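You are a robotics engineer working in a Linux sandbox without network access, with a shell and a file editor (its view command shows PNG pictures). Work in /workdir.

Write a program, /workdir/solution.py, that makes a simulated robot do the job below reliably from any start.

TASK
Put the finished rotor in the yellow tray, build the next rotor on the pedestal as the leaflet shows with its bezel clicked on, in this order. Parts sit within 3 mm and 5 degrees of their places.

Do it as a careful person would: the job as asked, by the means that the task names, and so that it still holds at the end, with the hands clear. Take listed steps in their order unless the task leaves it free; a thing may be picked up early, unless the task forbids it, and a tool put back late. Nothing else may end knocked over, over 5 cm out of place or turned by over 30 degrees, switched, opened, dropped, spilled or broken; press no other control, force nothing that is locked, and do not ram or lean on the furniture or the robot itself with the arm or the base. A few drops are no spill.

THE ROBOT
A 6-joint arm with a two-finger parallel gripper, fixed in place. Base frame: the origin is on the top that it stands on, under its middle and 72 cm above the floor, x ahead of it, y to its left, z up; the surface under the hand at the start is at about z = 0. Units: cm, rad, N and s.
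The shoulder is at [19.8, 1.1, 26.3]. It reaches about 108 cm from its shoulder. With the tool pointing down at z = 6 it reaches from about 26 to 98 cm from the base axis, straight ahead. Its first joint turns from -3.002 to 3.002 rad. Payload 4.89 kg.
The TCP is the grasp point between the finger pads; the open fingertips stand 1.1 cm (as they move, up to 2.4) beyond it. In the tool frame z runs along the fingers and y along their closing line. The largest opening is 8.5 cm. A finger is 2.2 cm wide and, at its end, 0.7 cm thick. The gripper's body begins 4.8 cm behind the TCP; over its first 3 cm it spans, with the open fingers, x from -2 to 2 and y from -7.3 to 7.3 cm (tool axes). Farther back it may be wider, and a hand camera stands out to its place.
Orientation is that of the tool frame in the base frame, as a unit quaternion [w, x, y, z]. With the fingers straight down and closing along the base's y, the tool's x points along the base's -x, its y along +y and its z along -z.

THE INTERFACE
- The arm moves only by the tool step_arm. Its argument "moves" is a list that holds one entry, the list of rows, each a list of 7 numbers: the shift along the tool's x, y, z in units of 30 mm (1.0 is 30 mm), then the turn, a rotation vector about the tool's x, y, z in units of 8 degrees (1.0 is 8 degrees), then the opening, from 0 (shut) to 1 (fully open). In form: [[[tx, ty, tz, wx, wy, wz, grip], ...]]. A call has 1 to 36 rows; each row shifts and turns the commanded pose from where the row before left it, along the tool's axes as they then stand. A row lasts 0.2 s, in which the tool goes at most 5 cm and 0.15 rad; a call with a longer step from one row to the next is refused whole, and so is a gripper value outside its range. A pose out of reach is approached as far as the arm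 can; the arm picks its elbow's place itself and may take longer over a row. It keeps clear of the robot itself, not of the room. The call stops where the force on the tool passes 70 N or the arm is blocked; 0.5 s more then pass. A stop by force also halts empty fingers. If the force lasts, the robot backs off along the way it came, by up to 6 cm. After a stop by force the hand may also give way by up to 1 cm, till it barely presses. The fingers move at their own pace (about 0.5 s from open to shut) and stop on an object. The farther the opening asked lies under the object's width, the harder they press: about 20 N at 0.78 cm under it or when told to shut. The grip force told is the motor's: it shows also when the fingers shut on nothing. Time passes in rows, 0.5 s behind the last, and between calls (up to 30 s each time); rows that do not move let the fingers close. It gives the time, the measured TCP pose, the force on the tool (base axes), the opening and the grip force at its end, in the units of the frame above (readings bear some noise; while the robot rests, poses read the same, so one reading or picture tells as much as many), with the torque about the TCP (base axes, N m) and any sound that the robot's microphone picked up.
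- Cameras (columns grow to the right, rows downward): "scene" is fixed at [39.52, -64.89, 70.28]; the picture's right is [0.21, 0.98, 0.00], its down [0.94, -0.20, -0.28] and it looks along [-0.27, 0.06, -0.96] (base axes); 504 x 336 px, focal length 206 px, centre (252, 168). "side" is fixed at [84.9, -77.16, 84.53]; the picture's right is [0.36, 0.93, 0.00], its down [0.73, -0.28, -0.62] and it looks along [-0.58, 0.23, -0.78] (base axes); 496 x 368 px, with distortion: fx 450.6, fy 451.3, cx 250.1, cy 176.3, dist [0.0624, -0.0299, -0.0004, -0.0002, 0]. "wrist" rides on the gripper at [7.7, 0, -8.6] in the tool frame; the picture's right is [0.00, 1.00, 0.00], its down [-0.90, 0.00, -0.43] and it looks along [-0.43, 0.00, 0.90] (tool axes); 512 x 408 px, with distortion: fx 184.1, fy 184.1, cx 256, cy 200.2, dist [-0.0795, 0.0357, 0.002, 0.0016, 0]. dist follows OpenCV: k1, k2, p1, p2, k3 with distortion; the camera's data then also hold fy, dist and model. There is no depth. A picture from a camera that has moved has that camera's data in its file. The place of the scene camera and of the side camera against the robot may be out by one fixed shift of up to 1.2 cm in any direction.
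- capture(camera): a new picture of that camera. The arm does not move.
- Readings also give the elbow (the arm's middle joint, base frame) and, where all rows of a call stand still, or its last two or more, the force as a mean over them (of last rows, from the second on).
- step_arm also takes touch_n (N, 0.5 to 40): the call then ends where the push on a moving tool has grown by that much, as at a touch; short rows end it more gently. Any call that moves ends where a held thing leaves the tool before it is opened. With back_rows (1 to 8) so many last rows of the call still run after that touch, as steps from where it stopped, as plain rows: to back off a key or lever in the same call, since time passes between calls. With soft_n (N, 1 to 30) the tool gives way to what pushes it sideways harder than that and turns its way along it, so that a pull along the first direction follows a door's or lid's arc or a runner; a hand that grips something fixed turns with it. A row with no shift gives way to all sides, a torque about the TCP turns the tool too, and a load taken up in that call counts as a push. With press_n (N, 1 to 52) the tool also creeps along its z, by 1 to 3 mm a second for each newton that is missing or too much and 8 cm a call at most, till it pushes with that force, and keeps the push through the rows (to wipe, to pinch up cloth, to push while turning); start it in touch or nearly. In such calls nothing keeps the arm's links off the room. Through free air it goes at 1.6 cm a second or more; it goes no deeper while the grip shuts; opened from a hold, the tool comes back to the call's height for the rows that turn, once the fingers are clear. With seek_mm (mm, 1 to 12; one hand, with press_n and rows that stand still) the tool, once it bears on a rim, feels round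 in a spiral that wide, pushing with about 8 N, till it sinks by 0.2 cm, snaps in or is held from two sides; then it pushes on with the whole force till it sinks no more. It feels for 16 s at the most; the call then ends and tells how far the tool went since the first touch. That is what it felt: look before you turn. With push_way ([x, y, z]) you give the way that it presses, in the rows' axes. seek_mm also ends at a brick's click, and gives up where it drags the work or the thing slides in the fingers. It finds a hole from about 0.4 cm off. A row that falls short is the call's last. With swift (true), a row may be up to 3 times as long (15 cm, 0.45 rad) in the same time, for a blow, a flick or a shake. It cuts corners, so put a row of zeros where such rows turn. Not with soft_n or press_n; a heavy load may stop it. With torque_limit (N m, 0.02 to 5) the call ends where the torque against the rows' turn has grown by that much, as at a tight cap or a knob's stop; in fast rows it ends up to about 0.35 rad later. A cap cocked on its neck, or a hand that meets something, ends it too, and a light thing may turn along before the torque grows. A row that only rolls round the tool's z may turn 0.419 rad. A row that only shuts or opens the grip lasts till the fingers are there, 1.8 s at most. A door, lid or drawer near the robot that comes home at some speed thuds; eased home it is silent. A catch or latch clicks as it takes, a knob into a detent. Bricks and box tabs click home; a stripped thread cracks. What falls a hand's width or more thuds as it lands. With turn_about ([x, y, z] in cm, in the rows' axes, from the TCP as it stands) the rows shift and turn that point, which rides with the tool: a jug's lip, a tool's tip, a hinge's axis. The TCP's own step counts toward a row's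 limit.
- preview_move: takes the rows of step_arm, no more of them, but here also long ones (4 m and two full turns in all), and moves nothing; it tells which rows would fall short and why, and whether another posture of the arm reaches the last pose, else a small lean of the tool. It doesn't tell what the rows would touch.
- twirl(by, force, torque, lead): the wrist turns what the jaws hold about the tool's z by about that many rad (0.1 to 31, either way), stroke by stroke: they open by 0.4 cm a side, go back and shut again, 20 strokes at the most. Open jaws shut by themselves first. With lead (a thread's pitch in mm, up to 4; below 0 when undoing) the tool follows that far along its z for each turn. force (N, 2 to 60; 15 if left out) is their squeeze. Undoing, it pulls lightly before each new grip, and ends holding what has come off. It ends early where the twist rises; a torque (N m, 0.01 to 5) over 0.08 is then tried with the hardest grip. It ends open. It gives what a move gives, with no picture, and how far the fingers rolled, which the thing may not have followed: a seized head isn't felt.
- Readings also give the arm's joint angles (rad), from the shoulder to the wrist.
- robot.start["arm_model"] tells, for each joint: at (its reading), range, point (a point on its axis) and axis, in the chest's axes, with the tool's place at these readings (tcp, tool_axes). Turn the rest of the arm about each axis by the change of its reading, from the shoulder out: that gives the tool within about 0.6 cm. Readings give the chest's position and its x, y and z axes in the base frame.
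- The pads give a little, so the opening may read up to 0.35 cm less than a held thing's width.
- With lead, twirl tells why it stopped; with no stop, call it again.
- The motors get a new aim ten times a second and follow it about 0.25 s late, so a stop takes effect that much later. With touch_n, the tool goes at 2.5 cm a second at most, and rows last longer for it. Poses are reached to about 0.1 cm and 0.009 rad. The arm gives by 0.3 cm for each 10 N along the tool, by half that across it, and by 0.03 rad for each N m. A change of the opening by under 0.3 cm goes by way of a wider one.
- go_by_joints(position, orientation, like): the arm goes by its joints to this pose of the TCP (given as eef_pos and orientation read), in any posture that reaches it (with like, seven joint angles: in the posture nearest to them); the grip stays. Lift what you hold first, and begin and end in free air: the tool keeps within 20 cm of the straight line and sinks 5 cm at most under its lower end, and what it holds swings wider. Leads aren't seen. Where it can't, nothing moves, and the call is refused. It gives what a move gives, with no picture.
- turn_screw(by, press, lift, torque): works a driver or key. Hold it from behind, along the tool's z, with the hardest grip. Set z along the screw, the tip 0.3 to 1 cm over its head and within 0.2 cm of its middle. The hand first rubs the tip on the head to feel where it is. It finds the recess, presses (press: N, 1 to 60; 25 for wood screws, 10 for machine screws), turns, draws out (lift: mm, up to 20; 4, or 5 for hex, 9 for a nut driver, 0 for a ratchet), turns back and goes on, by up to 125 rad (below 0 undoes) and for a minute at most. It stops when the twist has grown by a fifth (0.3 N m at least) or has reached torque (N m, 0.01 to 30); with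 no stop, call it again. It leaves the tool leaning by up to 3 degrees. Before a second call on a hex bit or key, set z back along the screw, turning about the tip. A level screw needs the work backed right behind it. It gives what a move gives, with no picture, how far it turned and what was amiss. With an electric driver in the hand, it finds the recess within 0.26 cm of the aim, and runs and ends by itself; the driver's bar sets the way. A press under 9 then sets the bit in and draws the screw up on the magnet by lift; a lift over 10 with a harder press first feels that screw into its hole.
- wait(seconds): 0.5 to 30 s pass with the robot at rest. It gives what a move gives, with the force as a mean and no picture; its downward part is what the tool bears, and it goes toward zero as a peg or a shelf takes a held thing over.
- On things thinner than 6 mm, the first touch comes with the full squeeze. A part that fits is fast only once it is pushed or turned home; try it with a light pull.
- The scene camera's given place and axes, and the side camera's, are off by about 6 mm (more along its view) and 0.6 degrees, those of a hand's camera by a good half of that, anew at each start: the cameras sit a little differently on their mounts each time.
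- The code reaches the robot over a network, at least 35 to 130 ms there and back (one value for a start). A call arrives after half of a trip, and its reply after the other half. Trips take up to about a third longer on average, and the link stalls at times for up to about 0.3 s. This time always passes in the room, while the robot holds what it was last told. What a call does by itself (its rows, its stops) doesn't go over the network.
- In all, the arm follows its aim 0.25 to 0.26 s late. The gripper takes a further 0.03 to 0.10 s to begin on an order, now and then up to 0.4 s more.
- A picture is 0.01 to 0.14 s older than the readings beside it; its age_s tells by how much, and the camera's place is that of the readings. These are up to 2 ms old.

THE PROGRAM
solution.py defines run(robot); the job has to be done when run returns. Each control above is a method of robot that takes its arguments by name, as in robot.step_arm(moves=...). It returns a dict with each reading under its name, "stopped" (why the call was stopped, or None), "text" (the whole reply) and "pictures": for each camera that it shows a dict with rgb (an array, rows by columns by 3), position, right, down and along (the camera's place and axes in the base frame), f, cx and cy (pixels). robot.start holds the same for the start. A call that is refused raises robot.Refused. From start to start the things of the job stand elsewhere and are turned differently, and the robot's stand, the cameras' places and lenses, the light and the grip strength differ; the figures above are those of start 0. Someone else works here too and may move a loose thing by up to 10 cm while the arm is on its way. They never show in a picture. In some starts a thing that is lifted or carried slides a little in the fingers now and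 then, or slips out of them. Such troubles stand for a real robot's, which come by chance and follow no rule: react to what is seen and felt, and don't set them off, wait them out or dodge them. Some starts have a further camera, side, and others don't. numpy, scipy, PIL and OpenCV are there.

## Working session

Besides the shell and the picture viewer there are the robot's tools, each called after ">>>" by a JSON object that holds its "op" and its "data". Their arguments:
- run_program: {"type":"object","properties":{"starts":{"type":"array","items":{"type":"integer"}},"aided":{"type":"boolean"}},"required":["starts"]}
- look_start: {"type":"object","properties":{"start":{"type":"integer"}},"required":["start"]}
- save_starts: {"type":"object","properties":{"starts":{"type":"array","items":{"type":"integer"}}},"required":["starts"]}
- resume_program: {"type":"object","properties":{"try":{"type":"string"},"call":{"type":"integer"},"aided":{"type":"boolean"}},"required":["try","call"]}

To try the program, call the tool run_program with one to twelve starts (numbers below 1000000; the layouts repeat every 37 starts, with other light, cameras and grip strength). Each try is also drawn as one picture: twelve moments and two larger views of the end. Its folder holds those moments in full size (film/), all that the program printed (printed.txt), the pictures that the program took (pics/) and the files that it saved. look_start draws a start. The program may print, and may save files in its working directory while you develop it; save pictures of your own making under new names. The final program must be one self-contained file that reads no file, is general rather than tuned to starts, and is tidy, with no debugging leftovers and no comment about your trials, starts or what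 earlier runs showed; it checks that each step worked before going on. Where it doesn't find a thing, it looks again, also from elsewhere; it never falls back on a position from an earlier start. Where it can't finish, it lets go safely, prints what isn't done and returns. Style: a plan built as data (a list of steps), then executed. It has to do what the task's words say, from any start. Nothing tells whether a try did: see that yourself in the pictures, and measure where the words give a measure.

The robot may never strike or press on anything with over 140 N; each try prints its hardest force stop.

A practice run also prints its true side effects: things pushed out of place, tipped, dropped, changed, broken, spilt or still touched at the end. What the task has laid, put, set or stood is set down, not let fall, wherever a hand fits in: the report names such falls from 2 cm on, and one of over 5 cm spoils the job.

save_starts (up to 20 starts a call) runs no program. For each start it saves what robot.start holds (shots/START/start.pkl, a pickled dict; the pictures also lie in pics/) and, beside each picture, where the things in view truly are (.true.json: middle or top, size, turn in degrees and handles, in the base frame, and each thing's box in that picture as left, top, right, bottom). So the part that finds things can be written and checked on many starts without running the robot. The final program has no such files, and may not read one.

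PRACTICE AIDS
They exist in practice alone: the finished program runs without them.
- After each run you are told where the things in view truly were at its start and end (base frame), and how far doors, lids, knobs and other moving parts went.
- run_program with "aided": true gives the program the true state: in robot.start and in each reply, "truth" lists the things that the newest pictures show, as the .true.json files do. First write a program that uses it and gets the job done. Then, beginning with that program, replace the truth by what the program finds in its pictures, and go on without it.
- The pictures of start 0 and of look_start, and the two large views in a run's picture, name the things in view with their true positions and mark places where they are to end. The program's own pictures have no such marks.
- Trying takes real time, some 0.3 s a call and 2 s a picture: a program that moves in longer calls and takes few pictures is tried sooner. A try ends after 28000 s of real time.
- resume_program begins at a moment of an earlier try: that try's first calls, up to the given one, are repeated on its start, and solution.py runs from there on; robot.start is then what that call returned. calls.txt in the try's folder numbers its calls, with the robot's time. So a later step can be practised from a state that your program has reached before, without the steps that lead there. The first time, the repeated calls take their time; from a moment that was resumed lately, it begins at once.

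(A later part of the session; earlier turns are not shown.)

```bash
cd /workdir && cat src/c_*.py
```

```text
# -------------------------------------------------------------------------------- vision

CAMERA = shift(7.7, 0, -8.6) @ turn(y=-25.47 * DEG) @ turn(z=90 * DEG)  # in the tool frame
# A slack tells how far each of a pose's six numbers (shifts, then turns) is expected to be off.
MOUNT_SLACK = np.array([0.5, 0.5, 0.5, 0.01, 0.01, 0.01])
LEVEL = np.array([1, 1, 0, 0, 0, 0.1])
UPRIGHT = np.array([1, 1, 1, 0, 0, 0.1])
LOOSE = np.array([1, 1, 1, 0.2, 0.2, 0.1])
NOWHERE = np.zeros((1, 3))
SURE, LIKELY, POSSIBLE, FAINT = 0.7, 0.42, 0.24, 0.15  # likenesses


def nudged(T, x):
    """Pose T after a small shift x[:3] and turn x[3:] in its own axes."""
    return T @ shift(*x[:3]) @ turn(*x[3:])


def sample(image, pixels):
    """The image at these (column, row) places; zero outside it."""
    flat = pixels.reshape(-1, pixels.shape[-2], 2).astype(np.float32)
    values = cv2.remap(image, flat, None, cv2.INTER_LINEAR)
    return values.reshape(pixels.shape[:-1] + image.shape[2:])


Edges = namedtuple("Edges", "light slopes grain crests")


class Image:
    """An undistorted picture."""

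    def __init__(self, picture):
        self.focal = np.array([picture["f"], picture.get("fy", picture["f"])])
        self.centre = np.array([picture["cx"], picture["cy"]])
        K = np.vstack([np.c_[np.diag(self.focal), self.centre], UP])
        rgb = np.ascontiguousarray(picture["rgb"])
        maps = cv2.initUndistortRectifyMap(K, np.array(picture.get("dist", [0] * 5), float), None,
                                           K, rgb.shape[1::-1], cv2.CV_32FC1)
        self.rgb = cv2.remap(rgb, *maps, cv2.INTER_CUBIC, borderMode=cv2.BORDER_REPLICATE)

    @lru_cache(maxsize=12)
    def edges(self):
        """Per pixel the products of the slopes, and on crests the doubled direction and strength."""
        light = cv2.GaussianBlur(np.log(self.rgb.astype(np.float32) + 25), (0, 0), 0.6)
        gx, gy = cv2.Scharr(light, -1, 1, 0) / 32, cv2.Scharr(light, -1, 0, 1) / 32
        xx, xy, yy = ((a * b) @ np.full(3, 1 / 3, np.float32) for a, b in ((gx, gx), (gx, gy), (gy, gy)))
        energy = xx + yy + 1e-9
        grain = 4 * float(np.median(energy)) + 0.015 ** 2
        crest = np.maximum(np.sqrt(energy) - cv2.GaussianBlur(np.sqrt(energy), (0, 0), 2.2), 0)
        crest /= crest + 0.5 * grain ** 0.5
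        return Edges(light.mean(2), np.dstack([xx, xy, yy]), grain, np.dstack(
            [crest * (xx - yy) / energy, crest * 2 * xy / energy, np.ones_like(crest), crest]))


class View:
    """A picture with its camera.

    `given` is the camera's pose, and `mount` its error; all wrist views share one such array.
    `hand` is what of the gripper and its load is in the way.
    """

    def __init__(self, picture, given, mount=np.zeros(6), hand=()):
        self.given, self.mount, self.hand = given, mount, list(hand)
        self.image = Image(picture)
        self.rgb, self.focal, self.centre = self.image.rgb, self.image.focal, self.image.centre
        self.kept = np.ones(self.rgb.shape[:2], np.uint8)

    @property
    def T(self):
        return nudged(self.given, self.mount)

    def pixels(self, local):
        return local[..., :2] / np.maximum(local[..., 2:], 0.5) * self.focal + self.centre

    def project(self, points):
        return self.pixels(apply(inverse(self.T), points))

    def ground(self, pixels, height):
        """Where the sight lines through these pixels come down to this height."""
        rays = np.c_[(pixels - self.centre) / self.focal, np.ones(len(pixels))] @ self.T[:3, :3].T
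        return self.T[:3, 3] + rays * (height - self.T[2, 3]) / np.minimum(rays[:, 2:], -0.05)

    def outline(self, shape, T, gap, others=()):
        """The thing's edge points that show, about `gap` pixels apart, with their normals."""
        eye = self.T[:3, 3]
        spacing = gap * norm(apply(T, shape.centre) - eye) / self.focal[0]
        edges = shape.edges(apply(inverse(T), eye), spacing)
        for other in others:
            if other.near_line(apply(T, shape.centre), eye, shape.size):
                edges = edges[~other.hides(apply(T, edges[:, :3]), eye)]
        ends = self.project(apply(T, [edges[:, :3], edges[:, :3] + 0.01 * edges[:, 3:]]))
        along = ends[1] - ends[0]
        return edges[:, :3], along[:, ::-1] * (1, -1) / (norm(along, axis=1, keepdims=True) + 1e-9)

    def free(self, claimed):
        """Per pixel, whether it shows neither the hand nor a detail of the claimed things."""
        free = np.ones(self.rgb.shape[:2], np.uint8)
        for thing in [*self.hand, *claimed]:
            for solid in thing.shape.solids:
                points = apply(thing.T, solid.edges(None, 0.2)[:, :3] if solid.plain
                               else solid.corners())
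                pixels = self.project(points).round().astype(np.int32)
                if solid.plain:
                    for pixel in pixels[~thing.hides(points, self.T[:3, 3])]:
                        cv2.circle(free, tuple(pixel), 1, 0, -1)
                else:
                    cv2.fillConvexPoly(free, cv2.convexHull(pixels), 0)
        return cv2.erode(free, np.ones((5, 5), np.uint8)) * self.kept

    def without(self, things):
        """This view with the edges of known things rubbed out."""
        view = copy(self)
        view.kept = self.kept.copy()
        for thing in things:
            if apply(inverse(self.T), thing.middle)[2] > 0:
                points = self.outline(thing.shape, thing.T, 1.0, [t for t in things if t is not thing])[0]
                for pixel in self.project(apply(thing.T, points)).round().astype(np.int32):
                    cv2.circle(view.kept, tuple(pixel), 2, 0, -1)
        return view

    def directions(self, blur=0.0, claimed=()):
        """Per pixel the edge's doubled direction, whether the pixel is free, and its edginess."""
        crests = self.image.edges().crests
        field = cv2.bitwise_and(crests, crests, mask=self.free(claimed))
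        return cv2.GaussianBlur(field, (0, 0), blur) if blur else field


def agreement(field, pixels, normals):
    """How well edges at these pixels run along the picture's, and how many could be seen."""
    values = sample(field, pixels)
    x, y = normals.T
    return (values[..., 0] * (x * x - y * y) + values[..., 1] * 2 * x * y).mean(-1), \
        values[..., 2].mean(-1)


def gleam(shape, view, T, offsets=NOWHERE):
    """How much a lying stud, shifted by each offset, outshines its sides; 0 for anything else."""
    if shape.gleams is None or abs(T[2, 2]) > 0.6:
        return np.zeros(len(offsets))
    across = np.cross(T[:3, 2], view.T[:3, 3] - T[:3, 3])
    points = T[:3, 3] + shape.gleams @ [across / norm(across), T[:3, 2]]
    light = sample(view.image.edges().light, view.project(points.reshape(-1, 3) + offsets[:, None]))
    bright, dark = light.reshape(len(offsets), *points.shape[:3]).mean(3).T
    return np.maximum(np.sort(np.tanh((bright - dark) / 0.2), axis=0)[:2].mean(0), -0.1)


def scan(shape, views, attitudes, places, blur=0.0, claimed=(), others=(), tile=6.0):
    """The score, 0 to 1, of the shape at each attitude (rows) shifted to each place (columns)."""
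    tiles = np.unique((places - places.min(0)) // tile, axis=0, return_inverse=True)[1].ravel()
    agreed, seen = np.zeros((2, len(attitudes), len(places)))
    for view in views:
        field, inward = view.directions(blur, claimed), inverse(view.T)
        for members in (np.flatnonzero(tiles == k) for k in range(tiles.max() + 1)):
            middle = places[members].mean(0)
            offsets = ((places[members] - middle) @ inward[:3, :3].T)[:, None].astype(np.float32)
            for row, attitude in enumerate(attitudes):
                T = shift(*middle) @ attitude
                local = apply(inward @ T, shape.centre)
                if norm(local[:2]) > 1.8 * local[2] + shape.size:
                    continue
                points, normals = view.outline(shape, T, 1.5 + 0.5 * shape.size, others)
                if len(points):
                    pixels = view.pixels(apply(inward @ T, points).astype(np.float32) + offsets)
                    weight = min(1.0, 30 / norm(local)) ** 2
                    score, share = agreement(field, pixels, normals)
                    shine = gleam(shape, view, T, places[members] - middle)
                    agreed[row, members] += weight * (score + 0.3 * share * shine)
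                    seen[row, members] += weight * share
    return agreed / (seen + 0.6)


def oddness(views, places, blur, claimed):
    """How much there is at each place that is neither bare bench, a straight line nor claimed."""
    odd, seen = np.zeros((2, len(places)))
    for view in views:
        field = view.directions(blur, claimed)
        share, curved = field[..., 2], field[..., 3] - norm(field[..., :2], axis=2)
        field = np.dstack([curved - np.median(curved[share > 0.9]) * share, share])
        values = sample(field, view.project(places)[None])[0]
        values *= np.minimum(1, 30 / norm(places - view.T[:3, 3], axis=1))[:, None] ** 2
        odd, seen = odd + values[:, 0], seen + values[:, 1]
    return odd / (seen + 0.6)


def peaks(values, places, count, apart):
    """The places with the highest values, best first."""
    values, found = values.copy(), []
    for _ in range(count):
        found.append(places[values.argmax()])
        values[norm(places - found[-1], axis=1) < apart] = -np.inf
    return found


def best_pose(shape, views, attitudes, places, **options):
    scores = scan(shape, views, attitudes, places, **options)
    row, column = np.unravel_index(scores.argmax(), scores.shape)
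    return shift(*places[column]) @ attitudes[row]


def score(shape, views, T, others=()):
    return scan(shape, views, [T], NOWHERE, others=others)[0, 0]


def match_edges(view, shape, T, reach, others):
    """Edge points of the shape, their normals, the picture's edge near each, and its weight."""
    points, normals = view.outline(shape, T, 2.0, [*view.hand, *others])
    if not len(points):
        return points, normals, normals, np.zeros(0)
    edges, pixels = view.image.edges(), view.project(apply(T, points))
    steps = span(2 * reach + 0.5, 0.25)
    xx, xy, yy = np.moveaxis(
        sample(edges.slopes, pixels[:, None] + steps[:, None] * normals[:, None]), 2, 0)
    x, y = normals.T[..., None]
    across = np.maximum(xx * x * x + 2 * xy * x * y + yy * y * y, 0)
    sure = np.maximum(2 * across - xx - yy, 0) / (xx + yy + edges.grain)
    peak = (across >= np.roll(across, 1, 1)) & (across > np.roll(across, -1, 1))
    peak[:, [0, -1]] = False
    merit = peak * sure * np.exp(-0.5 * (steps / reach) ** 2)
    rows, best = np.arange(len(points)), merit.argmax(1)
    near = np.clip(best[:, None] + np.arange(-4, 5), 0, len(steps) - 1)
    mass = np.maximum(across[rows[:, None], near] - 0.6 * across[rows, best, None], 0) + 1e-12
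    offset = (mass * steps[near]).sum(1) / mass.sum(1)
    return points, normals, pixels + offset[:, None] * normals, merit[rows, best]


def solve(misfit, count):
    """Numbers of about unit size that make the misfit, in pixels, small; outliers count little."""
    x = np.zeros(count)
    for _ in range(2):
        errors = misfit(x)
        slopes = np.array([misfit(x + 1e-3 * unit) - errors for unit in np.eye(count)]) / 1e-3
        weights = np.ones(len(errors))
        for scale in (3, 1.5, 0.8, 0.5, 0.5, 0.5, 0.5, 0.5):
            weighted = slopes * weights
            step = np.linalg.solve(weighted @ slopes.T + np.eye(count), -weighted @ errors - x)
            weights = 1 / np.hypot(1, (errors + step @ slopes) / scale)
        x = x + step
    return x


def adjust(views, matches, T, slack, pivot, mount_slack=None):
    """The pose that best explains the matched edges; also trims the camera's mount if asked.

    The slack holds for the axes of the frame `pivot`.
    """
    mount = views[0].mount

    def moved(x):
        return nudged(pivot, x[:6] * slack) @ inverse(pivot) @ T

    def misfit(x):
        camera, errors = mount if mount_slack is None else mount + x[6:] * mount_slack, []
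        for view, (points, normals, pixels, weights) in zip(views, matches):
            seen = view.pixels(apply(inverse(nudged(view.given, camera)) @ moved(x), points))
            errors.append(((seen - pixels) * normals).sum(1) * np.sqrt(weights))
        return np.concatenate(errors)

    x = solve(misfit, 6 if mount_slack is None else 12)
    if mount_slack is not None:
        mount += x[6:] * mount_slack
    return moved(x)


def fit(shape, views, T, slack, others=(), reaches=(2.0, 1.3, 0.9, 0.7), pivot=None, mount_slack=None):
    """Refine a pose that is right to within a few pixels."""
    pivot = shift(*apply(T, shape.centre)) if pivot is None else pivot
    for reach in reaches:
        matches = [match_edges(view, shape, T, reach, others) for view in views]
        T = adjust(views, matches, T, slack, pivot, mount_slack)
    return T


def trim_mount(shape, views, T, slack):
    """Find the camera's error of place from views of one thing, however far each is off."""
    shifts = grid(span(14, 1), span(14, 1))[:, None, :2]
    matches = []
    for view in views:
        points, normals = view.outline(shape, T, 3.0, view.hand)
        pixels = view.project(apply(T, points)) + shifts
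        best = agreement(view.directions(0.7), pixels, normals)[0].argmax()
        matches.append((points, normals, pixels[best], np.ones(len(points))))
    return adjust(views, matches, T, slack, T, MOUNT_SLACK)


def spun(shape, views, T, slack, others):
    """Settle the turn about the axis of a thing whose round body has been found."""
    if shape.period:
        spins = [T @ turn(z=angle) for angle in np.arange(0, shape.period, 4 * DEG)]
        T = best_pose(shape, views, spins, NOWHERE, blur=0.7, others=others)
    return fit(shape, views, T, slack, others, reaches=(1.3, 0.9, 0.7))


def likeness(shape, views, T, others):
    """About 1 if the shape is really there; edges all round it count, not a few strong ones."""
    marks = np.zeros((len(views), 6))
    for row, view in enumerate(views):
        points, normals = view.outline(shape, T, 1.0, others)
        field, pixels = view.directions(), view.project(apply(T, points))
        x, y = (pixels - view.project(apply(T, shape.centre))).T
        sectors = (np.arctan2(y, x) // (60 * DEG)).astype(int) % 6
        for sector in np.unique(sectors):
            members = sectors == sector
            agreed, seen = agreement(field, pixels[members], normals[members])
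            marks[row, sector] = agreed / (seen + 2 / members.sum())
    edges = np.sort(marks, axis=None)[:int(0.6 * marks.size)].mean() / (0.2 if shape.small else 0.42)
    return edges + np.mean([gleam(shape, view, T) for view in views])


def plausibility(shape, T, others):
    """0 if the shape would run into something or float, 0.5 if it would topple, else 1."""
    bulk, corners = apply(T, shape.bulk), apply(T, shape.corners)
    if corners[:, 2].min() < -0.25 or any(np.mean(other.distance(bulk, 0.1) < 0) > 0.15 for other in others):
        return 0
    points = np.vstack([bulk, corners])
    borne = np.any([other.distance(points, 0.5) < 0.45 for other in [TABLE, *others]
                    if other.shape is not LEAFLET], axis=0)
    if not borne.any():
        return 0
    spread = (points[borne] - bulk.mean(0)) @ polar(1, np.arange(12) * 30 * DEG).T
    return 1 if spread.max(0).min() > -0.15 else 0.5


def recognise(shape, views, near, radius, heights, others):
    """The best likeness and pose of the shape, with its lowest point at one of these heights."""
    body, step, found = shape.turned(), 0.2 + 0.04 * shape.size, [(0, None)]
    others = [other for other in others if other.distance(near[None], 25.0)[0] < 25]
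    views = [view.without(others) for view in views]
    fine = 15 if shape.small else 8
    for attitudes, levels, count, slack in (
            ([pose()], heights[:1], 1, LEVEL),
            (shape.tipped(shape.rests, fine * DEG), heights[:1], 3, LEVEL),
            ([pose()], heights, 1, UPRIGHT),
            (shape.tipped(range(fine, 46, fine), fine * DEG), heights, 4, LOOSE),
            (shape.tipped(range(60, 181, 15), 17 * DEG), heights, 6, LOOSE)):
        places = near * (1, 1, 0) + grid(span(radius, step), span(radius, step), levels)
        scores = scan(body, views, attitudes, places, 1.0, others=others, tile=2 * radius + 9)
        finer = grid(span(0.4, 0.1), span(0.4, 0.1), span(0.3 * slack[2], 0.15))
        for row in np.argsort(-scores.max(1))[:count]:
            T = best_pose(body, views, [attitudes[row]], places[scores[row].argmax()] + finer,
                          blur=0.5, others=others)
            T = spun(shape, views, fit(body, views, T, slack, others), slack, others)
            prior = plausibility(shape, T, others) * (0.85 if slack is LOOSE else 1)
            if prior:
                found.append((prior * likeness(shape, views, T, others), T))
        if max(merit for merit, _ in found) > SURE:
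            break
    return max(found, key=lambda option: option[0])
```

```bash
cd /workdir && cat src/d_*.py src/e_*.py
```

```text
# --------------------------------------------------------------------------------- robot

SHOULDER = np.array([6.0, 0.0, 26.3])
UPPER_ARM, FOREARM, SIDE, WRIST, HAND = 42.5, 39.2, 13.4, 10.0, 24.2
# Within these joint angles the arm has its elbow up and stays off its own post.
LOWEST = np.array([-1.86, -1.0, 0.22, -0.4, 0.5, -3.0])
HIGHEST = np.array([2.7, 1.9, 2.65, 3.9, 2.64, 3.0])
FULL_OPENING = 8.52
DOWN = pose(axes=np.diag([-1.0, 1.0, -1.0]))
ROBOT_BASE = Thing(Shape([Box((-17, -22, 0), (17, 15, 11)), Tube(11, 0, 36, at=(6, 0, 0))]), pose())


def joints_for(T):
    """The joint angles that bring the tool to this pose, or None."""
    x, y, z = T[:3, :3].T
    centre = T[:3, 3] - HAND * z - SHOULDER
    if norm(centre[:2]) < SIDE + 12:
        return None
    q1 = np.arctan2(centre[1], centre[0]) - np.arcsin(SIDE / norm(centre[:2]))
    ahead, left = polar(1, q1), polar(1, q1 + np.pi / 2)
    link = np.cross(z, left)
    link /= norm(link) + 1e-9
    out, up = (centre - WRIST * link) @ ahead, (centre - WRIST * link)[2]
    bend = (out ** 2 + up ** 2 - UPPER_ARM ** 2 - FOREARM ** 2) / (2 * UPPER_ARM * FOREARM)
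    q3 = np.arccos(np.clip(bend, -1, 1))
    q2 = np.arctan2(out, up) - np.arctan2(FOREARM * np.sin(q3), UPPER_ARM + FOREARM * bend)
    q = np.array([q1, q2, q3, q2 + q3 - np.arctan2(-link[2], link @ ahead),
                  np.arccos(np.clip(z @ left, -1, 1)), np.arctan2(y @ link, -x @ link)])
    return q if np.all((LOWEST < q) & (q < HIGHEST)) else None


def posture(q):
    """The tool's pose at these joint angles, and points along the arm from the elbow on."""
    ahead, left = polar(1, q[0]), polar(1, q[0] + np.pi / 2)
    upper, fore, link = (np.sin(a) * ahead + np.cos(a) * UP
                         for a in (q[1], q[1] + q[2], q[1] + q[2] - q[3] + np.pi / 2))
    z = np.cos(q[4]) * left + np.sin(q[4]) * np.cross(left, link)
    x = -np.cos(q[5]) * link - np.sin(q[5]) * np.cross(z, link)
    chain = np.cumsum([SHOULDER + UPPER_ARM * upper, FOREARM * fore, SIDE * left, WRIST * link], 0)
    points = np.vstack([np.linspace(a, b, n) for a, b, n in zip(chain, chain[1:], (8, 3, 3))])
    return pose(chain[-1] + HAND * z, np.array([x, np.cross(z, x), z]).T), points


def fingertip(opening):
    """How far the fingertips stand beyond the TCP."""
    return np.interp(opening, [0, 0.8, 2.1, 3.8, 6.0, 8.5], [2.37, 2.41, 2.41, 2.27, 1.87, 1.08])


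def hand_balls(opening):
    """Balls (x, y, z, radius) in the tool frame that cover the hand."""
    inside, tip = opening / 2, fingertip(opening)
    finger = [(np.linspace(-1.1, 1.1, 5), inside + np.array([0, 0.35, 0.7]), [tip], 0),
              ([-1.1, 0, 1.1], [inside, inside + 0.7], tip - np.array([0.7, 1.5, 2.5, 3.6]), 0),
              ([-0.75, 0, 0.75], [inside + 1.35], tip - np.array([0.65, 1.5, 2.5, 3.6]), 0),
              ([-0.6, 0.6], [inside + 0.9, inside + 2.4], [tip - 5.0], 0.9),
              ([0], [inside / 2 + 4.5], [tip / 2 - 6.2], 1.2), ([0], [6.2], [-7.0, -8.8], 1.2),
              ([0], [0, 2.2], [-7.0], 2.1), ([0], [0.5], [-11, -14, -17, -20], 4.0),
              ([8.2], [0], [-10.5], 2.3), ([-4.3], [0], [-10.5], 2.4)]
    half = np.vstack([np.c_[grid(xs, ys, zs), np.full(len(xs) * len(ys) * len(zs), radius)]
                      for xs, ys, zs, radius in finger])
    return np.vstack([half, half * (1, -1, 1, 1)])


def hand_shape(opening):
    """What of the gripper stands in the wrist camera's view."""
    inside, tip = opening / 2, fingertip(opening)
    return Shape([Box((-1.2, side * (inside - 0.08), -6), (1.2, side * (inside + 1.45), tip + 0.1))
                  for side in (-1, 1)] + [Box((-9, -30, -9), (1.9, 30, tip - 4.0))])


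def gaps(balls, tools, things, within=8.0):
    """The least distance from the balls to each thing (rows) at each tool pose (columns)."""
    points = np.vstack([apply(T, balls[:, :3]) for T in tools])
    found = np.array([thing.distance(points, within) for thing in things])
    return (found.reshape(len(things), len(tools), -1) - balls[:, 3]).min(2)


class Arm:
    """Moves the tool and takes the wrist camera's pictures."""

    ROW_SHIFT, ROW_TURN = 3.0, 8 * DEG

    def __init__(self, robot):
        self.robot = robot
        self.mount = np.zeros(6)
        self.load, self.width = None, 0  # the held thing, posed in the tool frame, and its width
        self.heard = ""
        self.note(robot.start)
        self.grip = min(1.0, self.opening / FULL_OPENING)

    def note(self, reply):
        w, *xyz = reply["orientation"]
        self.T = pose(reply["eef_pos"], Rotation.from_quat([*xyz, w]).as_matrix())
        self.q = np.delete(reply["joint angles"], 2)
        self.opening, self.reply = reply["opening"], reply
        self.heard += str(reply.get("heard", ""))

    def rows(self, poses, steps):
        """Rows for straight moves through these poses, each in steps of at most this length."""
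        rows, now = [], self.T
        for goal, step in zip(poses, steps):
            way, spin = goal[:3, 3] - now[:3, 3], turn_between(now, goal)
            count = int(max(norm(way) / step, norm(spin) / min(0.145, 0.08 * step))) + 1
            for k in range(count):
                axes = (now @ turn(*spin * k / count))[:3, :3]
                rows.append([*way @ axes / count / self.ROW_SHIFT, *spin / count / self.ROW_TURN,
                             self.grip])
            now = goal
        return np.array(rows).tolist()

    def send(self, rows, **options):
        """Run the rows; tell whether they all ran."""
        for first in range(0, len(rows), 36):
            self.note(self.robot.step_arm(moves=[rows[first:first + 36]], **options))
            if self.reply["stopped"] or "out of reach" in self.reply["text"]:
                return False
        return True

    def rest(self, count):
        return [[0.0] * 6 + [float(self.grip)]] * count

    def line(self, goal, step=2.0, **options):
        return self.send(self.rows([goal], [step]), **options)

    def follow(self, path, steps=repeat(4.5)):
        """Go through these joint angles and come to rest."""
        return self.send(self.rows([posture(q)[0] for q in path], steps) + self.rest(1))

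    def settle(self, goal, within=0.05):
        """Come to a pose nearby as exactly as the arm can."""
        for share in (1.0, 0.7, 0.6, 0.6, 0.5, 0.5):
            error = np.r_[apply(inverse(self.T), goal[:3, 3]), turn_between(self.T, goal)]
            if norm((goal - self.T)[:3, 3] * (1, 1, 0.4)) + 3 * norm(error[3:]) < within + 0.015:
                break
            self.line(nudged(self.T, share * error))

    def set_opening(self, opening):
        self.grip = float(np.clip(opening / FULL_OPENING, 0, 1))
        self.send(self.rest(1))

    def capture(self, past_load=True):
        hand = [Thing(hand_shape(self.opening), self.T)]
        if self.load and past_load:
            hand.append(Thing(self.load.shape, self.T @ self.load.T))
        picture = self.robot.capture(camera="wrist")["pictures"]["wrist"]
        return View(picture, self.T @ CAMERA, self.mount, hand)


def joint_path(*corners):
    """Closely spaced joint angles along the straight lines between these."""
    path = []
    for a, b in zip(corners, corners[1:]):
        A, B = posture(a)[0], posture(b)[0]
        count = int(max(np.abs(b - a).max() / 0.11, norm((B - A)[:3, 3]) / 3.2)) + 1
        path += list(np.linspace(a, b, count + 1)[1:])
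    return path


def raised(T, height):
    """Joint angles with the tool lifted to this height, drawn in as far as reach demands."""
    inward = (SHOULDER - T[:3, 3]) * (1, 1, 0)
    for pull in range(0, 30, 2):
        q = joints_for(shift(*inward / norm(inward) * pull + UP * max(0, height - T[2, 3])) @ T)
        if q is not None:
            return q
    return None


def viewpoint(target, distance, heading, slope):
    """The tool pose from which the target shows just clear of the fingers, this far away.

    The line of sight runs toward `heading` and down by `slope`.
    """
    sight = CAMERA @ turn(x=12 * DEG)
    T = turn(z=heading) @ turn(y=slope - np.arcsin(sight[2, 2])) @ DOWN
    return shift(*target - apply(T @ sight, distance * UP)) @ T


# ------------------------------------------------------------------------- the work cell

OVER_PARTS = Thing(TABLE.shape, shift(z=4.8))
LEVELS = (12, 16, 20, 24, 29, 35, 42)  # heights at which the tool may cross the bench
OVER_LEAFLET = Thing(TABLE.shape, shift(z=26.5))
# In the leaflet's frame: its slope, on along the next station's leaflet, and the wall behind.
BACKDROP = Shape([Box((0, -90, 0), (12, 21, 29.7), LEAN), Box((18, -150, 0), (60, 150, 150))])
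NEXT_STATION = Shape([Box((-12, -90, 0), (25, -38, 11))])
# From a start with the elbow under the hand, these joint angles lead to the usual posture.
UNFOLDING = [(2.5, -1.45, 1.51, 0.06, 1.57, -1.57), (2.5, -1.2, 1.0, 1.37, 1.57, -1.57),
             (2.5, -1.2, 1.0, 1.37, 2.4, -1.57), (2.5, -0.75, 1.0, 1.82, 2.4, -1.57),
             (2.5, -0.2, 1.0, 2.37, 2.4, -1.57), (2.5, 0.0, 1.0, 2.57, 2.4, -1.57),
             (1.8, 0.0, 1.3, 2.0, 1.57, -1.57), (1.0, 0.0, 1.3, 1.3, 1.57, -1.0)]


class Cell:
    """What is known of the bench, and safe travel over it."""

    def __init__(self, robot):
        self.robot, self.arm = robot, Arm(robot)
        self.room = [ROBOT_BASE, OVER_LEAFLET]
        self.things = {}
        self.unsure = []  # room that a lost part may take up
        self.eyes = []  # where the camera has been since something was last handled

    def others(self, name=None):
        return [thing for key, thing in self.things.items() if key != name]

    def roominess(self, name, places):
        """How well each place suits this part: with room all round, and in easy reach."""
        room = np.min([thing.distance(places, 14.0) for thing in self.room + self.others(name)], 0)
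        reach = norm((places - SHOULDER)[:, :2], axis=1)
        return room - 0.035 * np.maximum(abs(reach - 58) - 10, 0) ** 2

    def clearance(self, path, opening=None, things=None):
        """The gaps that arm and hand keep, per thing and posture; by default as in free travel."""
        balls, load = hand_balls(self.arm.opening if opening is None else opening), self.arm.load
        if things is None:
            things = [*self.unsure, *self.others(), OVER_PARTS]
            if load:
                balls = np.vstack([balls, np.pad(apply(load.T, load.shape.corners), ((0, 0), (0, 1)))])
        things = self.room + things
        tools, links = zip(*map(posture, path))
        arm = np.array([thing.distance(np.vstack(links), 12.0) for thing in things]) - 5.5
        return np.minimum(gaps(balls, tools, things), arm.reshape(len(things), len(path), -1).min(2))

    def route(self, goal):
        """A joint path to the goal that draws away from all that is near its ends, or None."""
        start = self.arm.q
        ends = [posture(q)[0] for q in (start, goal)]
        end_gaps = self.clearance([start, goal]).T[..., None]
        lifts = [[(T[2, 3], q)] + [(z, raised(T, z)) for z in LEVELS if z > T[2, 3] + 1]
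                 for T, q in zip(ends, (start, goal))]
        for pair in sorted(product(*lifts), key=lambda pair: pair[0][0] ** 2 + pair[1][0] ** 2):
            vias = [q for _, q in pair]
            if any(via is None for via in vias):
                continue
            path = joint_path(start, *vias, goal)
            tools = np.array([posture(q)[0] for q in path])
            need = np.min([gap - 0.4 + 0.25 * norm((tools - T)[:, :2, 3], axis=1)
                           + norm((tools - T)[:, :3, :3], axis=(1, 2))
                           for gap, T in zip(end_gaps, ends)], axis=0)
            if np.all(self.clearance(path) >= np.minimum(need, 2.5)):
                return path
        return None

    def travel(self, goal):
        """Go to this tool pose, slowly where things are near; tell whether the tool got there."""
        q = joints_for(goal)
        path = None if q is None else self.route(q)
        if path is None:
            return False
        gap = np.pad(self.clearance([self.arm.q, *path])[:-1].min(0), (0, 1), "edge")
        arrived = self.arm.follow(path, np.clip(np.min([gap[:-2], gap[1:-1], gap[2:]], 0), 0.8, 4.5))
        if self.arm.reply["stopped"]:
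            raise Trouble("the move was stopped")
        return arrived

    def look(self, target, distance, heading, slope, spots=()):
        """A new view of the target from about there, with a free line of sight to the spots."""
        changes = grid((0, 3, 6, 10, 16), span(180, 20), (0, -10, 10, -20, 20, -30, -40))
        tools = [viewpoint(target, distance + farther, heading + aside * DEG, slope + steeper * DEG)
                 for farther, aside, steeper in changes]
        eyes = (tools @ CAMERA)[:, :3, 3]
        used = np.any([norm(eyes - eye, axis=1) < 4.5 for eye in self.eyes], axis=0)
        for k in np.argsort(np.abs(changes) @ (1 / 4, 1 / 35, 1 / 14) + 2 * used):
            q = joints_for(tools[k])
            if (q is not None and self.clearance([q]).min() > 2.0
                    and not any(thing.hides(spot[None], eyes[k]) for spot in spots
                                for thing in self.screens(target))
                    and self.travel(tools[k])):
                self.eyes.append(eyes[k])
                return self.arm.capture()
        raise NoView("there is no place to look from")

    def screens(self, target):
        """The things that may hide the target, unless it is part of them."""
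        return [thing for thing in self.others() if norm((thing.middle - target)[:2]) > 4]

    def look_around(self, target, distance, sides):
        """Views from several (heading, slope), in degrees; heading 0 is away from the robot."""
        outward = np.arctan2(*(target - SHOULDER)[1::-1])
        headings = [outward + heading * DEG for heading, _ in sides]
        turns = [abs(wrap(heading + np.pi - yaw_of(self.arm.T))) for heading in headings]
        order = list(zip(headings, sides))[::1 if turns[0] < turns[-1] else -1]
        spots = [spot for spot in target + np.vstack([0.5 * UP, polar(0.8, np.arange(4) * 90 * DEG)])
                 if all(thing.distance(spot[None]) > 0.2 for thing in self.screens(target))]
        return [self.look(target, distance, heading, slope * DEG, spots)
                for heading, (_, slope) in order]

    def rise(self):
        """Bring the arm to its usual posture, with the hand above everything on the bench."""
        arm = self.arm
        if arm.q[1] < LOWEST[1]:
            arm.follow(joint_path(arm.q, *np.array(UNFOLDING[:4])))
            T = posture(UNFOLDING[4])[0]
            arm.note(self.robot.go_by_joints(
                position=T[:3, 3].tolist(),
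                orientation=np.roll(Rotation.from_matrix(T[:3, :3]).as_quat(), 1).tolist(),
                like=np.insert(UNFOLDING[4], 2, 0.0).tolist()))
            arm.follow(joint_path(arm.q, *np.array(UNFOLDING[5:])))
        elif arm.T[2, 3] < 34:
            arm.line(shift(z=34 - arm.T[2, 3]) @ arm.T)
```

```bash
cd /workdir && cat src/f_*.py src/g_*.py
```

```text
# ------------------------------------------------------------------------ finding things

STATION = assembly((PEDESTAL, pose()), (ROTOR, SLEEVE_SEAT), period=2 * np.pi)
WORK_AREA = grid(span(28, 0.4), 8 + span(44, 0.4))  # in the bench frame
SURVEY_STOPS = [(x, y, 0) for k, y in enumerate((-20, 0, 20, 40)) for x in (-12, 4, 20)[::(-1) ** k]]
SIDES = ((-100, 60), (-35, 80), (35, 52), (100, 66))
OTHER_SIDES = ((-140, 68), (-65, 50), (70, 80), (150, 62))
# How high the lowest point of a loose part may be, on the bench and on the pedestal.
ON_BENCH, ON_PEDESTAL = (0, 0.4, 1.25, 2.5), np.arange(5.6, 11.5, 0.55)


def yellow_place(view):
    """Where on the bench the largest yellow patch of this view lies, or None."""
    yellow = cv2.inRange(cv2.cvtColor(view.rgb, cv2.COLOR_RGB2HSV), (17, 130, 70), (33, 255, 255))
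    count, labels, stats, _ = cv2.connectedComponentsWithStats(yellow)
    if count < 2 or stats[1:, cv2.CC_STAT_AREA].max() < 150:
        return None
    rows, columns = np.nonzero(labels == 1 + stats[1:, cv2.CC_STAT_AREA].argmax())
    return np.median(view.ground(np.c_[columns, rows], 1.0), axis=0) * (1, 1, 0)


class Finder(Cell):
    """Finds the things on the bench and keeps their poses in `things`."""

    def __init__(self, robot):
        super().__init__(robot)
        self.bench = None
        self.surveys, self.close_ups = {}, []  # views that hold till something is handled
        self.swing = 0  # degrees by which the close-ups are turned, to see things anew
        self.duds = []  # places where the fingers found nothing to hold
        self.doubted = []  # places where a last glance missed a thing

    def station_leads(self):
        """Where to seek the pedestal: by the tray, else all round the robot."""
        for camera in ("scene", "side"):
            if camera in self.robot.start["pictures"]:
                picture = self.robot.capture(camera=camera)["pictures"][camera]
                axes = np.transpose([picture[axis] for axis in ("right", "down", "along")])
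                place = yellow_place(View(picture, pose(picture["position"], axes)))
                if place is not None and 30 < norm(place) < 110:
                    yield place
        yield from polar(65, np.array([-25, -65, 20, 65, 110]) * DEG)

    def find_station(self):
        """Find the pedestal with the finished rotor, and trim the wrist camera's mount on it."""
        body = STATION.turned()
        for lead in self.station_leads():
            outward = np.arctan2(lead[1], lead[0])
            views = [self.look(lead + apply(turn(z=outward), offset), 44, outward, 74 * DEG)
                     for offset in ((-6, 0, 0), (-20, -10, 0), (-20, 10, 0))]
            places = lead + grid(span(32, 0.8), span(32, 0.8))
            T = best_pose(body, views, [pose()], places, blur=1.0, tile=12)
            views += self.look_around(apply(T, 10 * UP), 32, ((-90, 62), (0, 85), (80, 62), (160, 68)))
            T = trim_mount(body, views, T, LEVEL)
            T = fit(body, views, T, LEVEL, reaches=(2.0, 1.3), mount_slack=MOUNT_SLACK)
            T = spun(STATION, views[3:], T, LEVEL, ())
            if score(STATION, views[3:], T) > 0.2:
                break
            self.arm.mount[:] = 0
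        else:
            raise NotFound("the pedestal with the finished rotor is not in sight")
        self.things = {"pedestal": Thing(PEDESTAL, T), "finished rotor": Thing(ROTOR, T @ SLEEVE_SEAT)}
        self.find_furniture(views, T)
        views += self.look_around(apply(T, 8 * UP), 21, ((-130, 55), (-45, 58), (30, 85), (120, 55)))
        self.bench = fit(STATION, views, T, LEVEL, mount_slack=MOUNT_SLACK)
        self.things["pedestal"].T = self.bench
        self.things["finished rotor"].T = self.bench @ SLEEVE_SEAT
        self.find_tray(views)

    def find_furniture(self, views, bench):
        """Find the leaflet, which stands across the bench's x, and the rack before it."""
        for name, shape, turns, places in (
                ("leaflet", LEAFLET, span(8, 2), grid(22 + span(6, 0.4), span(16, 0.4))),
                ("rack", RACK, [0], grid(12 + span(8, 0.4), span(30, 0.4)))):
            T = best_pose(shape, views, [bench @ turn(z=angle * DEG) for angle in turns],
                          places @ bench[:3, :3].T, blur=1.0, others=self.others(), tile=20)
            self.things[name] = Thing(shape, fit(shape, views, T, LEVEL, self.others()))
        self.room = [ROBOT_BASE, Thing(BACKDROP, self.things["leaflet"].T), Thing(NEXT_STATION, bench)]

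    def find_tray(self, views):
        """Find the tray in these views, else look for it round the pedestal."""
        others = self.others("tray")
        for stop in (0, 18, 0), (-10, 10, 0), (5, 30, 0), (0, -15, 0):
            places = [place for place in map(yellow_place, views) if place is not None]
            if places:
                near = np.median(places, axis=0) + grid(span(8, 0.5), span(8, 0.5))
                turns = [turn(z=angle * DEG) for angle in range(0, 90, 4)]
                T = best_pose(TRAY, views, turns, near, blur=1.0, others=others, tile=20)
                T = fit(TRAY, views, T, LEVEL, others)
                if score(TRAY, views, T, others) > 0.2:
                    self.things["tray"] = Thing(TRAY, T)
                    return
            views = self.look_around(apply(self.bench, stop), 34, SIDES[1:3])
        raise NotFound("the tray is not in sight")

    def forget_views(self):
        self.surveys, self.close_ups, self.eyes = {}, [], []

    def survey(self, heading):
        if heading not in self.surveys:
            self.surveys[heading], self.eyes = [], []
            for stop in apply(self.bench, SURVEY_STOPS):
                with suppress(NoView):
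                    self.surveys[heading].append(
                        self.look(stop, 30, yaw_of(self.bench) + heading * DEG, 76 * DEG))
        return self.surveys[heading]

    def close_up(self, shape, place, sides):
        for seen, kind, views in self.close_ups:
            if norm(seen - place) < 1.5 and kind == (sides, shape.small):
                return views
        views = self.look_around(place, 14 + 1.2 * shape.size, np.add(sides, (self.swing, 0)))
        self.close_ups.append((place, (sides, shape.small), views))
        return views

    def leads(self, shape, views, places):
        """The places on the bench where these views show something like the shape."""
        others = self.others()
        solid = self.room + [thing for thing in others if thing.shape is not PEDESTAL]
        places = places[np.min([thing.distance(places + 3 * UP) for thing in solid], axis=0) > 0]
        standing = scan(shape.turned(), views, [pose()], places, 0.8, others, tile=8)[0]
        odd = oddness(views, places + 1.8 * UP, 2.2 + 0.65 * shape.size ** 2, others)
        found = (peaks(standing + 2 * odd, places, 8, 2.2) if shape.small
                 else peaks(standing, places, 2, 6) + peaks(odd, places, 2, 8))
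        return [(place + shape.centre[2] * UP, 1.0 + 0.5 * shape.size, ON_BENCH) for place in found]

    def search_rounds(self, shape, last):
        """Lists of (place, radius, heights) to look at, each with the likeness that will do."""
        on_top = [(apply(self.bench, 9 * UP), 4.5, ON_PEDESTAL)]
        if last is not None:
            if norm((last - self.bench[:3, 3])[:2]) < 7 and last[2] > 6:
                yield on_top, SURE
                on_top = []
            last = last * (1, 1, 0)
            views = self.look_around(last, 28, SIDES)
            yield self.leads(shape, views, last + grid(span(18, 0.4), span(18, 0.4))), LIKELY
        for heading in (0, 80, -80):
            leads = self.leads(shape, self.survey(heading), apply(self.bench, WORK_AREA))
            yield leads + (on_top if last is not None and not heading else []), POSSIBLE
            self.close_ups, self.swing = [], wrap(self.swing + 25, 80)

    def examine(self, shape, place, radius, heights):
        """The likeness and pose of the shape at a place; in doubt, look from more sides."""
        views = self.close_up(shape, place, SIDES)
        merit, T = recognise(shape, views, place, radius, heights, self.others())
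        if merit > FAINT and (merit < SURE or tilt_of(T) > 2 * DEG):
            place = apply(T, shape.centre)
            views = views + self.close_up(shape, place, OTHER_SIDES)
            merit, T = recognise(shape, views, place, 0.8, heights, self.others())
        for dud in self.duds:
            if merit and norm(apply(T, shape.centre) - dud) < 0.8:
                merit *= 0.7
        return merit * (0.7 if heights is ON_PEDESTAL else 1), T

    def find(self, name, shape, last=None, rounds=None):
        """Find a part, first round the place where it was last known to be, then everywhere."""
        self.things.pop(name, None)
        self.arm.set_opening(0)
        if last is not None:
            heap = Shape([Tube(4.5 + shape.size, 0, 13 + shape.size)])
            self.unsure = [Thing(heap, self.bench), Thing(TABLE.shape, shift(z=1.8 * shape.size))]
        best = 0, None
        for leads, enough in islice(self.search_rounds(shape, last), rounds):
            for lead in leads:
                if best[0] < SURE:
                    with suppress(NoView):
                        best = max(best, self.examine(shape, *lead), key=lambda option: option[0])
            if best[0] > enough:
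                self.things[name], self.unsure = Thing(shape, best[1]), []
                return
        raise NotFound(f"the {name} is not in sight")

    def still_there(self, name):
        """Whether the thing has stayed where it was found, as far as a new view can tell."""
        thing, others, view = self.things[name], self.others(name), self.arm.capture()
        showing, whole = (len(view.outline(thing.shape, thing.T, 2.0, screens)[0])
                          for screens in ([*view.hand, *others], ()))
        places = grid(span(3, 0.1), span(3, 0.1))
        scores = scan(thing.shape, [view], [thing.T], places, others=others, tile=7)[0]
        here = scores[norm(places, axis=1) < 0.35].max()
        self.there_score = here, scores.max(), showing / whole  # DEV
        found_again = any(norm(thing.middle - place) < 0.3 for place in self.doubted)
        if showing < 0.3 * whole or found_again or here > max(0.06, 0.55 * scores.max()):
            return True
        self.doubted.append(thing.middle)
        return False


# -------------------------------------------------------------------------------- grasps

# grip: where the fingertips' edge crosses the part; they close along its y. The hand may be
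# turned round it by one of the spins, lean by up to the pitch (both in degrees) and hold higher.
# width, opening, release: the gap between the fingers when holding, before and after it.
# entry: how far above its seat the part first engages; shorts: how far above it may be let go.
Part = namedtuple("Part", "shape grip width opening release entry spins pitch highers shorts clicks",
                  defaults=((0,), 60, (0, -0.3, 0.3, 0.55), (0,), False))
# grip: the tool in the part's frame; pick, seat: the part's pose, turned as suits the hand.
Grasp = namedtuple("Grasp", "cost grip pick seat short")

HOVER = 4.5  # the hand comes and goes straight up and down within this height


def grips(part):
    """The tool poses in which the part can be held, with their costs, the plainest first."""
    balls, itself = hand_balls(part.opening), [Thing(part.shape, pose())]
    options = [(3 * abs(pitch) - 0.5 * np.clip(pitch, -1, 1) + 2 * abs(higher)
                + 1.5 * abs(aside - 0.6 * np.sin(pitch)), spin, pitch, aside, higher)
               for spin, pitch, aside, higher
               in product(part.spins, span(part.pitch, 10) * DEG, span(0.6, 0.3), part.highers)]
    for cost, spin, pitch, aside, higher in sorted(options):
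        # Square to a round part, the pads have to reach past its axis.
        depth = fingertip(part.width) - 0.45 * np.sin(pitch) ** 8
        grip = (part.grip @ shift(z=higher) @ turn(z=spin * DEG) @ turn(y=pitch) @ DOWN
                @ shift(aside, 0, -depth))
        if gaps(balls, [grip], itself).min() > 0.1:
            yield cost, grip


def twins(shape, T):
    """The poses in which the shape fills the same room as in this one."""
    level = 0 if shape.period else np.arctan2(T[2, 1], T[2, 0])
    angles = np.arange(0, 2 * np.pi - 0.01, shape.period or 15 * DEG)
    return [T @ turn(z=level + angle) for angle in angles]


def crowding(gap):
    """The cost of working this close to other things."""
    return np.where(gap < 0.15, np.inf, 5 * np.maximum(0, 0.6 - gap))


def strain(path):
    """The cost of working at these joint angles."""
    if any(q is None for q in path):
        return np.inf
    return 6 * max(0, 0.25 - np.minimum(path - LOWEST, HIGHEST - path).min()) + 0.05 * abs(path[0][5])


def easiest(cell, options, grip, opening, height, things, limit):
    """Of these (cost, pose) of a part the easiest to come down to, if it costs under the limit."""
    tools, best = [T @ grip for _, T in options], (np.inf, None)
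    leans = [cost + 3 * abs(tool[2, 1]) for (cost, _), tool in zip(options, tools)]
    floors = leans + crowding(gaps(hand_balls(opening), tools, things, 4.7).min(0))
    floors = [floor + strain([joints_for(tool)]) if floor < limit else np.inf
              for floor, tool in zip(floors, tools)]
    for k in np.argsort(floors):
        if floors[k] >= min(limit, best[0] - 0.1):
            break
        path = [joints_for(shift(z=z) @ tools[k]) for z in (0, 0.7, 1.5, 3, height)]
        if strain(path) < np.inf:
            cost = leans[k] + strain(path) + crowding(cell.clearance(path, opening, things).min())
            best = min(best, (cost, options[k][1]), key=lambda option: option[0])
    return best


def plan_grasp(cell, name, part, seats, skews=(0,)):
    """The best way to take the part from where it lies to one of the seats, or None.

    The fingers may come askew by one of the skews, in degrees; in closing they align the part.
    """
    best, things = Grasp(np.inf, None, None, None, 0), [TABLE, *cell.others(name)]
    picks = [(abs(skew) / 10, T @ part.grip @ turn(x=skew * DEG) @ inverse(part.grip))
             for T in twins(part.shape, cell.things[name].T) for skew in skews]
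    seats = [(8 * tilt_of(T), T) for seat in seats for T in twins(part.shape, seat)]
    for cost, grip in grips(part):
        if cost >= best.cost:
            break
        taking, pick = easiest(cell, picks, grip, part.opening, HOVER, things, best.cost - cost)
        for short in part.shorts:
            if cost + taking + short < best.cost:
                placing, seat = easiest(cell, seats, shift(z=short) @ grip, part.release,
                                        part.entry + 3, things, best.cost - cost - taking - short)
                if cost + taking + short + placing < best.cost:
                    best = Grasp(cost + taking + short + placing, grip, pick, seat, short)
    return None if best.grip is None else best


def plan_push(cell, name):
    """Tool poses between which the shut fingers push a part to a roomier place, or None."""
    thing, others, balls = cell.things[name], cell.others(name), hand_balls(0)
    corners, stances = apply(thing.T, thing.shape.corners), []
    foot = thing.middle * (1, 1, 0) + (corners[:, 2].min() + 0.35) * UP
    for pitch, roll, yaw in product((0, 20, -20, 40, -40), (0, 20, -20), range(0, 360, 20)):
        T = (turn(z=yaw * DEG) @ turn(y=pitch * DEG) @ turn(x=roll * DEG) @ DOWN
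             @ shift(z=-fingertip(0)))
        stances.append(shift(*foot - UP * apply(T, balls[:, :3])[:, 2].min()) @ T)
    stances = np.array([T for T in stances if joints_for(T) is not None]).reshape(-1, 4, 4)
    pushes = np.vstack([polar(length, np.arange(16) * 22.5 * DEG) for length in (2.5, 5.0)])
    for push in pushes[np.argsort(-cell.roominess(name, foot + pushes))]:
        swept, way = np.vstack(np.linspace(corners, corners + push, 6)), push / norm(push)
        if not len(stances) or min(other.distance(swept).min() for other in others) < -0.15:
            continue
        ends = shift(*push - 1.4 * way) @ stances
        ends_free = gaps(balls, ends, cell.room + others, 4.7).min(0) > 0.15
        for back in np.array([1.7, 2.3, 2.9]) + thing.shape.size - STUD.size:
            starts = shift(*-back * way) @ stances
            free = ends_free & (gaps(balls, starts, [thing, *cell.room, *others], 4.7).min(0) > 0.15)
            for start, end in zip(starts[free], ends[free]):
                path = [joints_for(shift(z=z) @ T) for T in np.linspace(start, end, 4)
                        for z in (0, 2, HOVER)]
                if strain(path) < np.inf and cell.clearance(path, 0, others).min() > 0.15:
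                    return start, end
    return None
```

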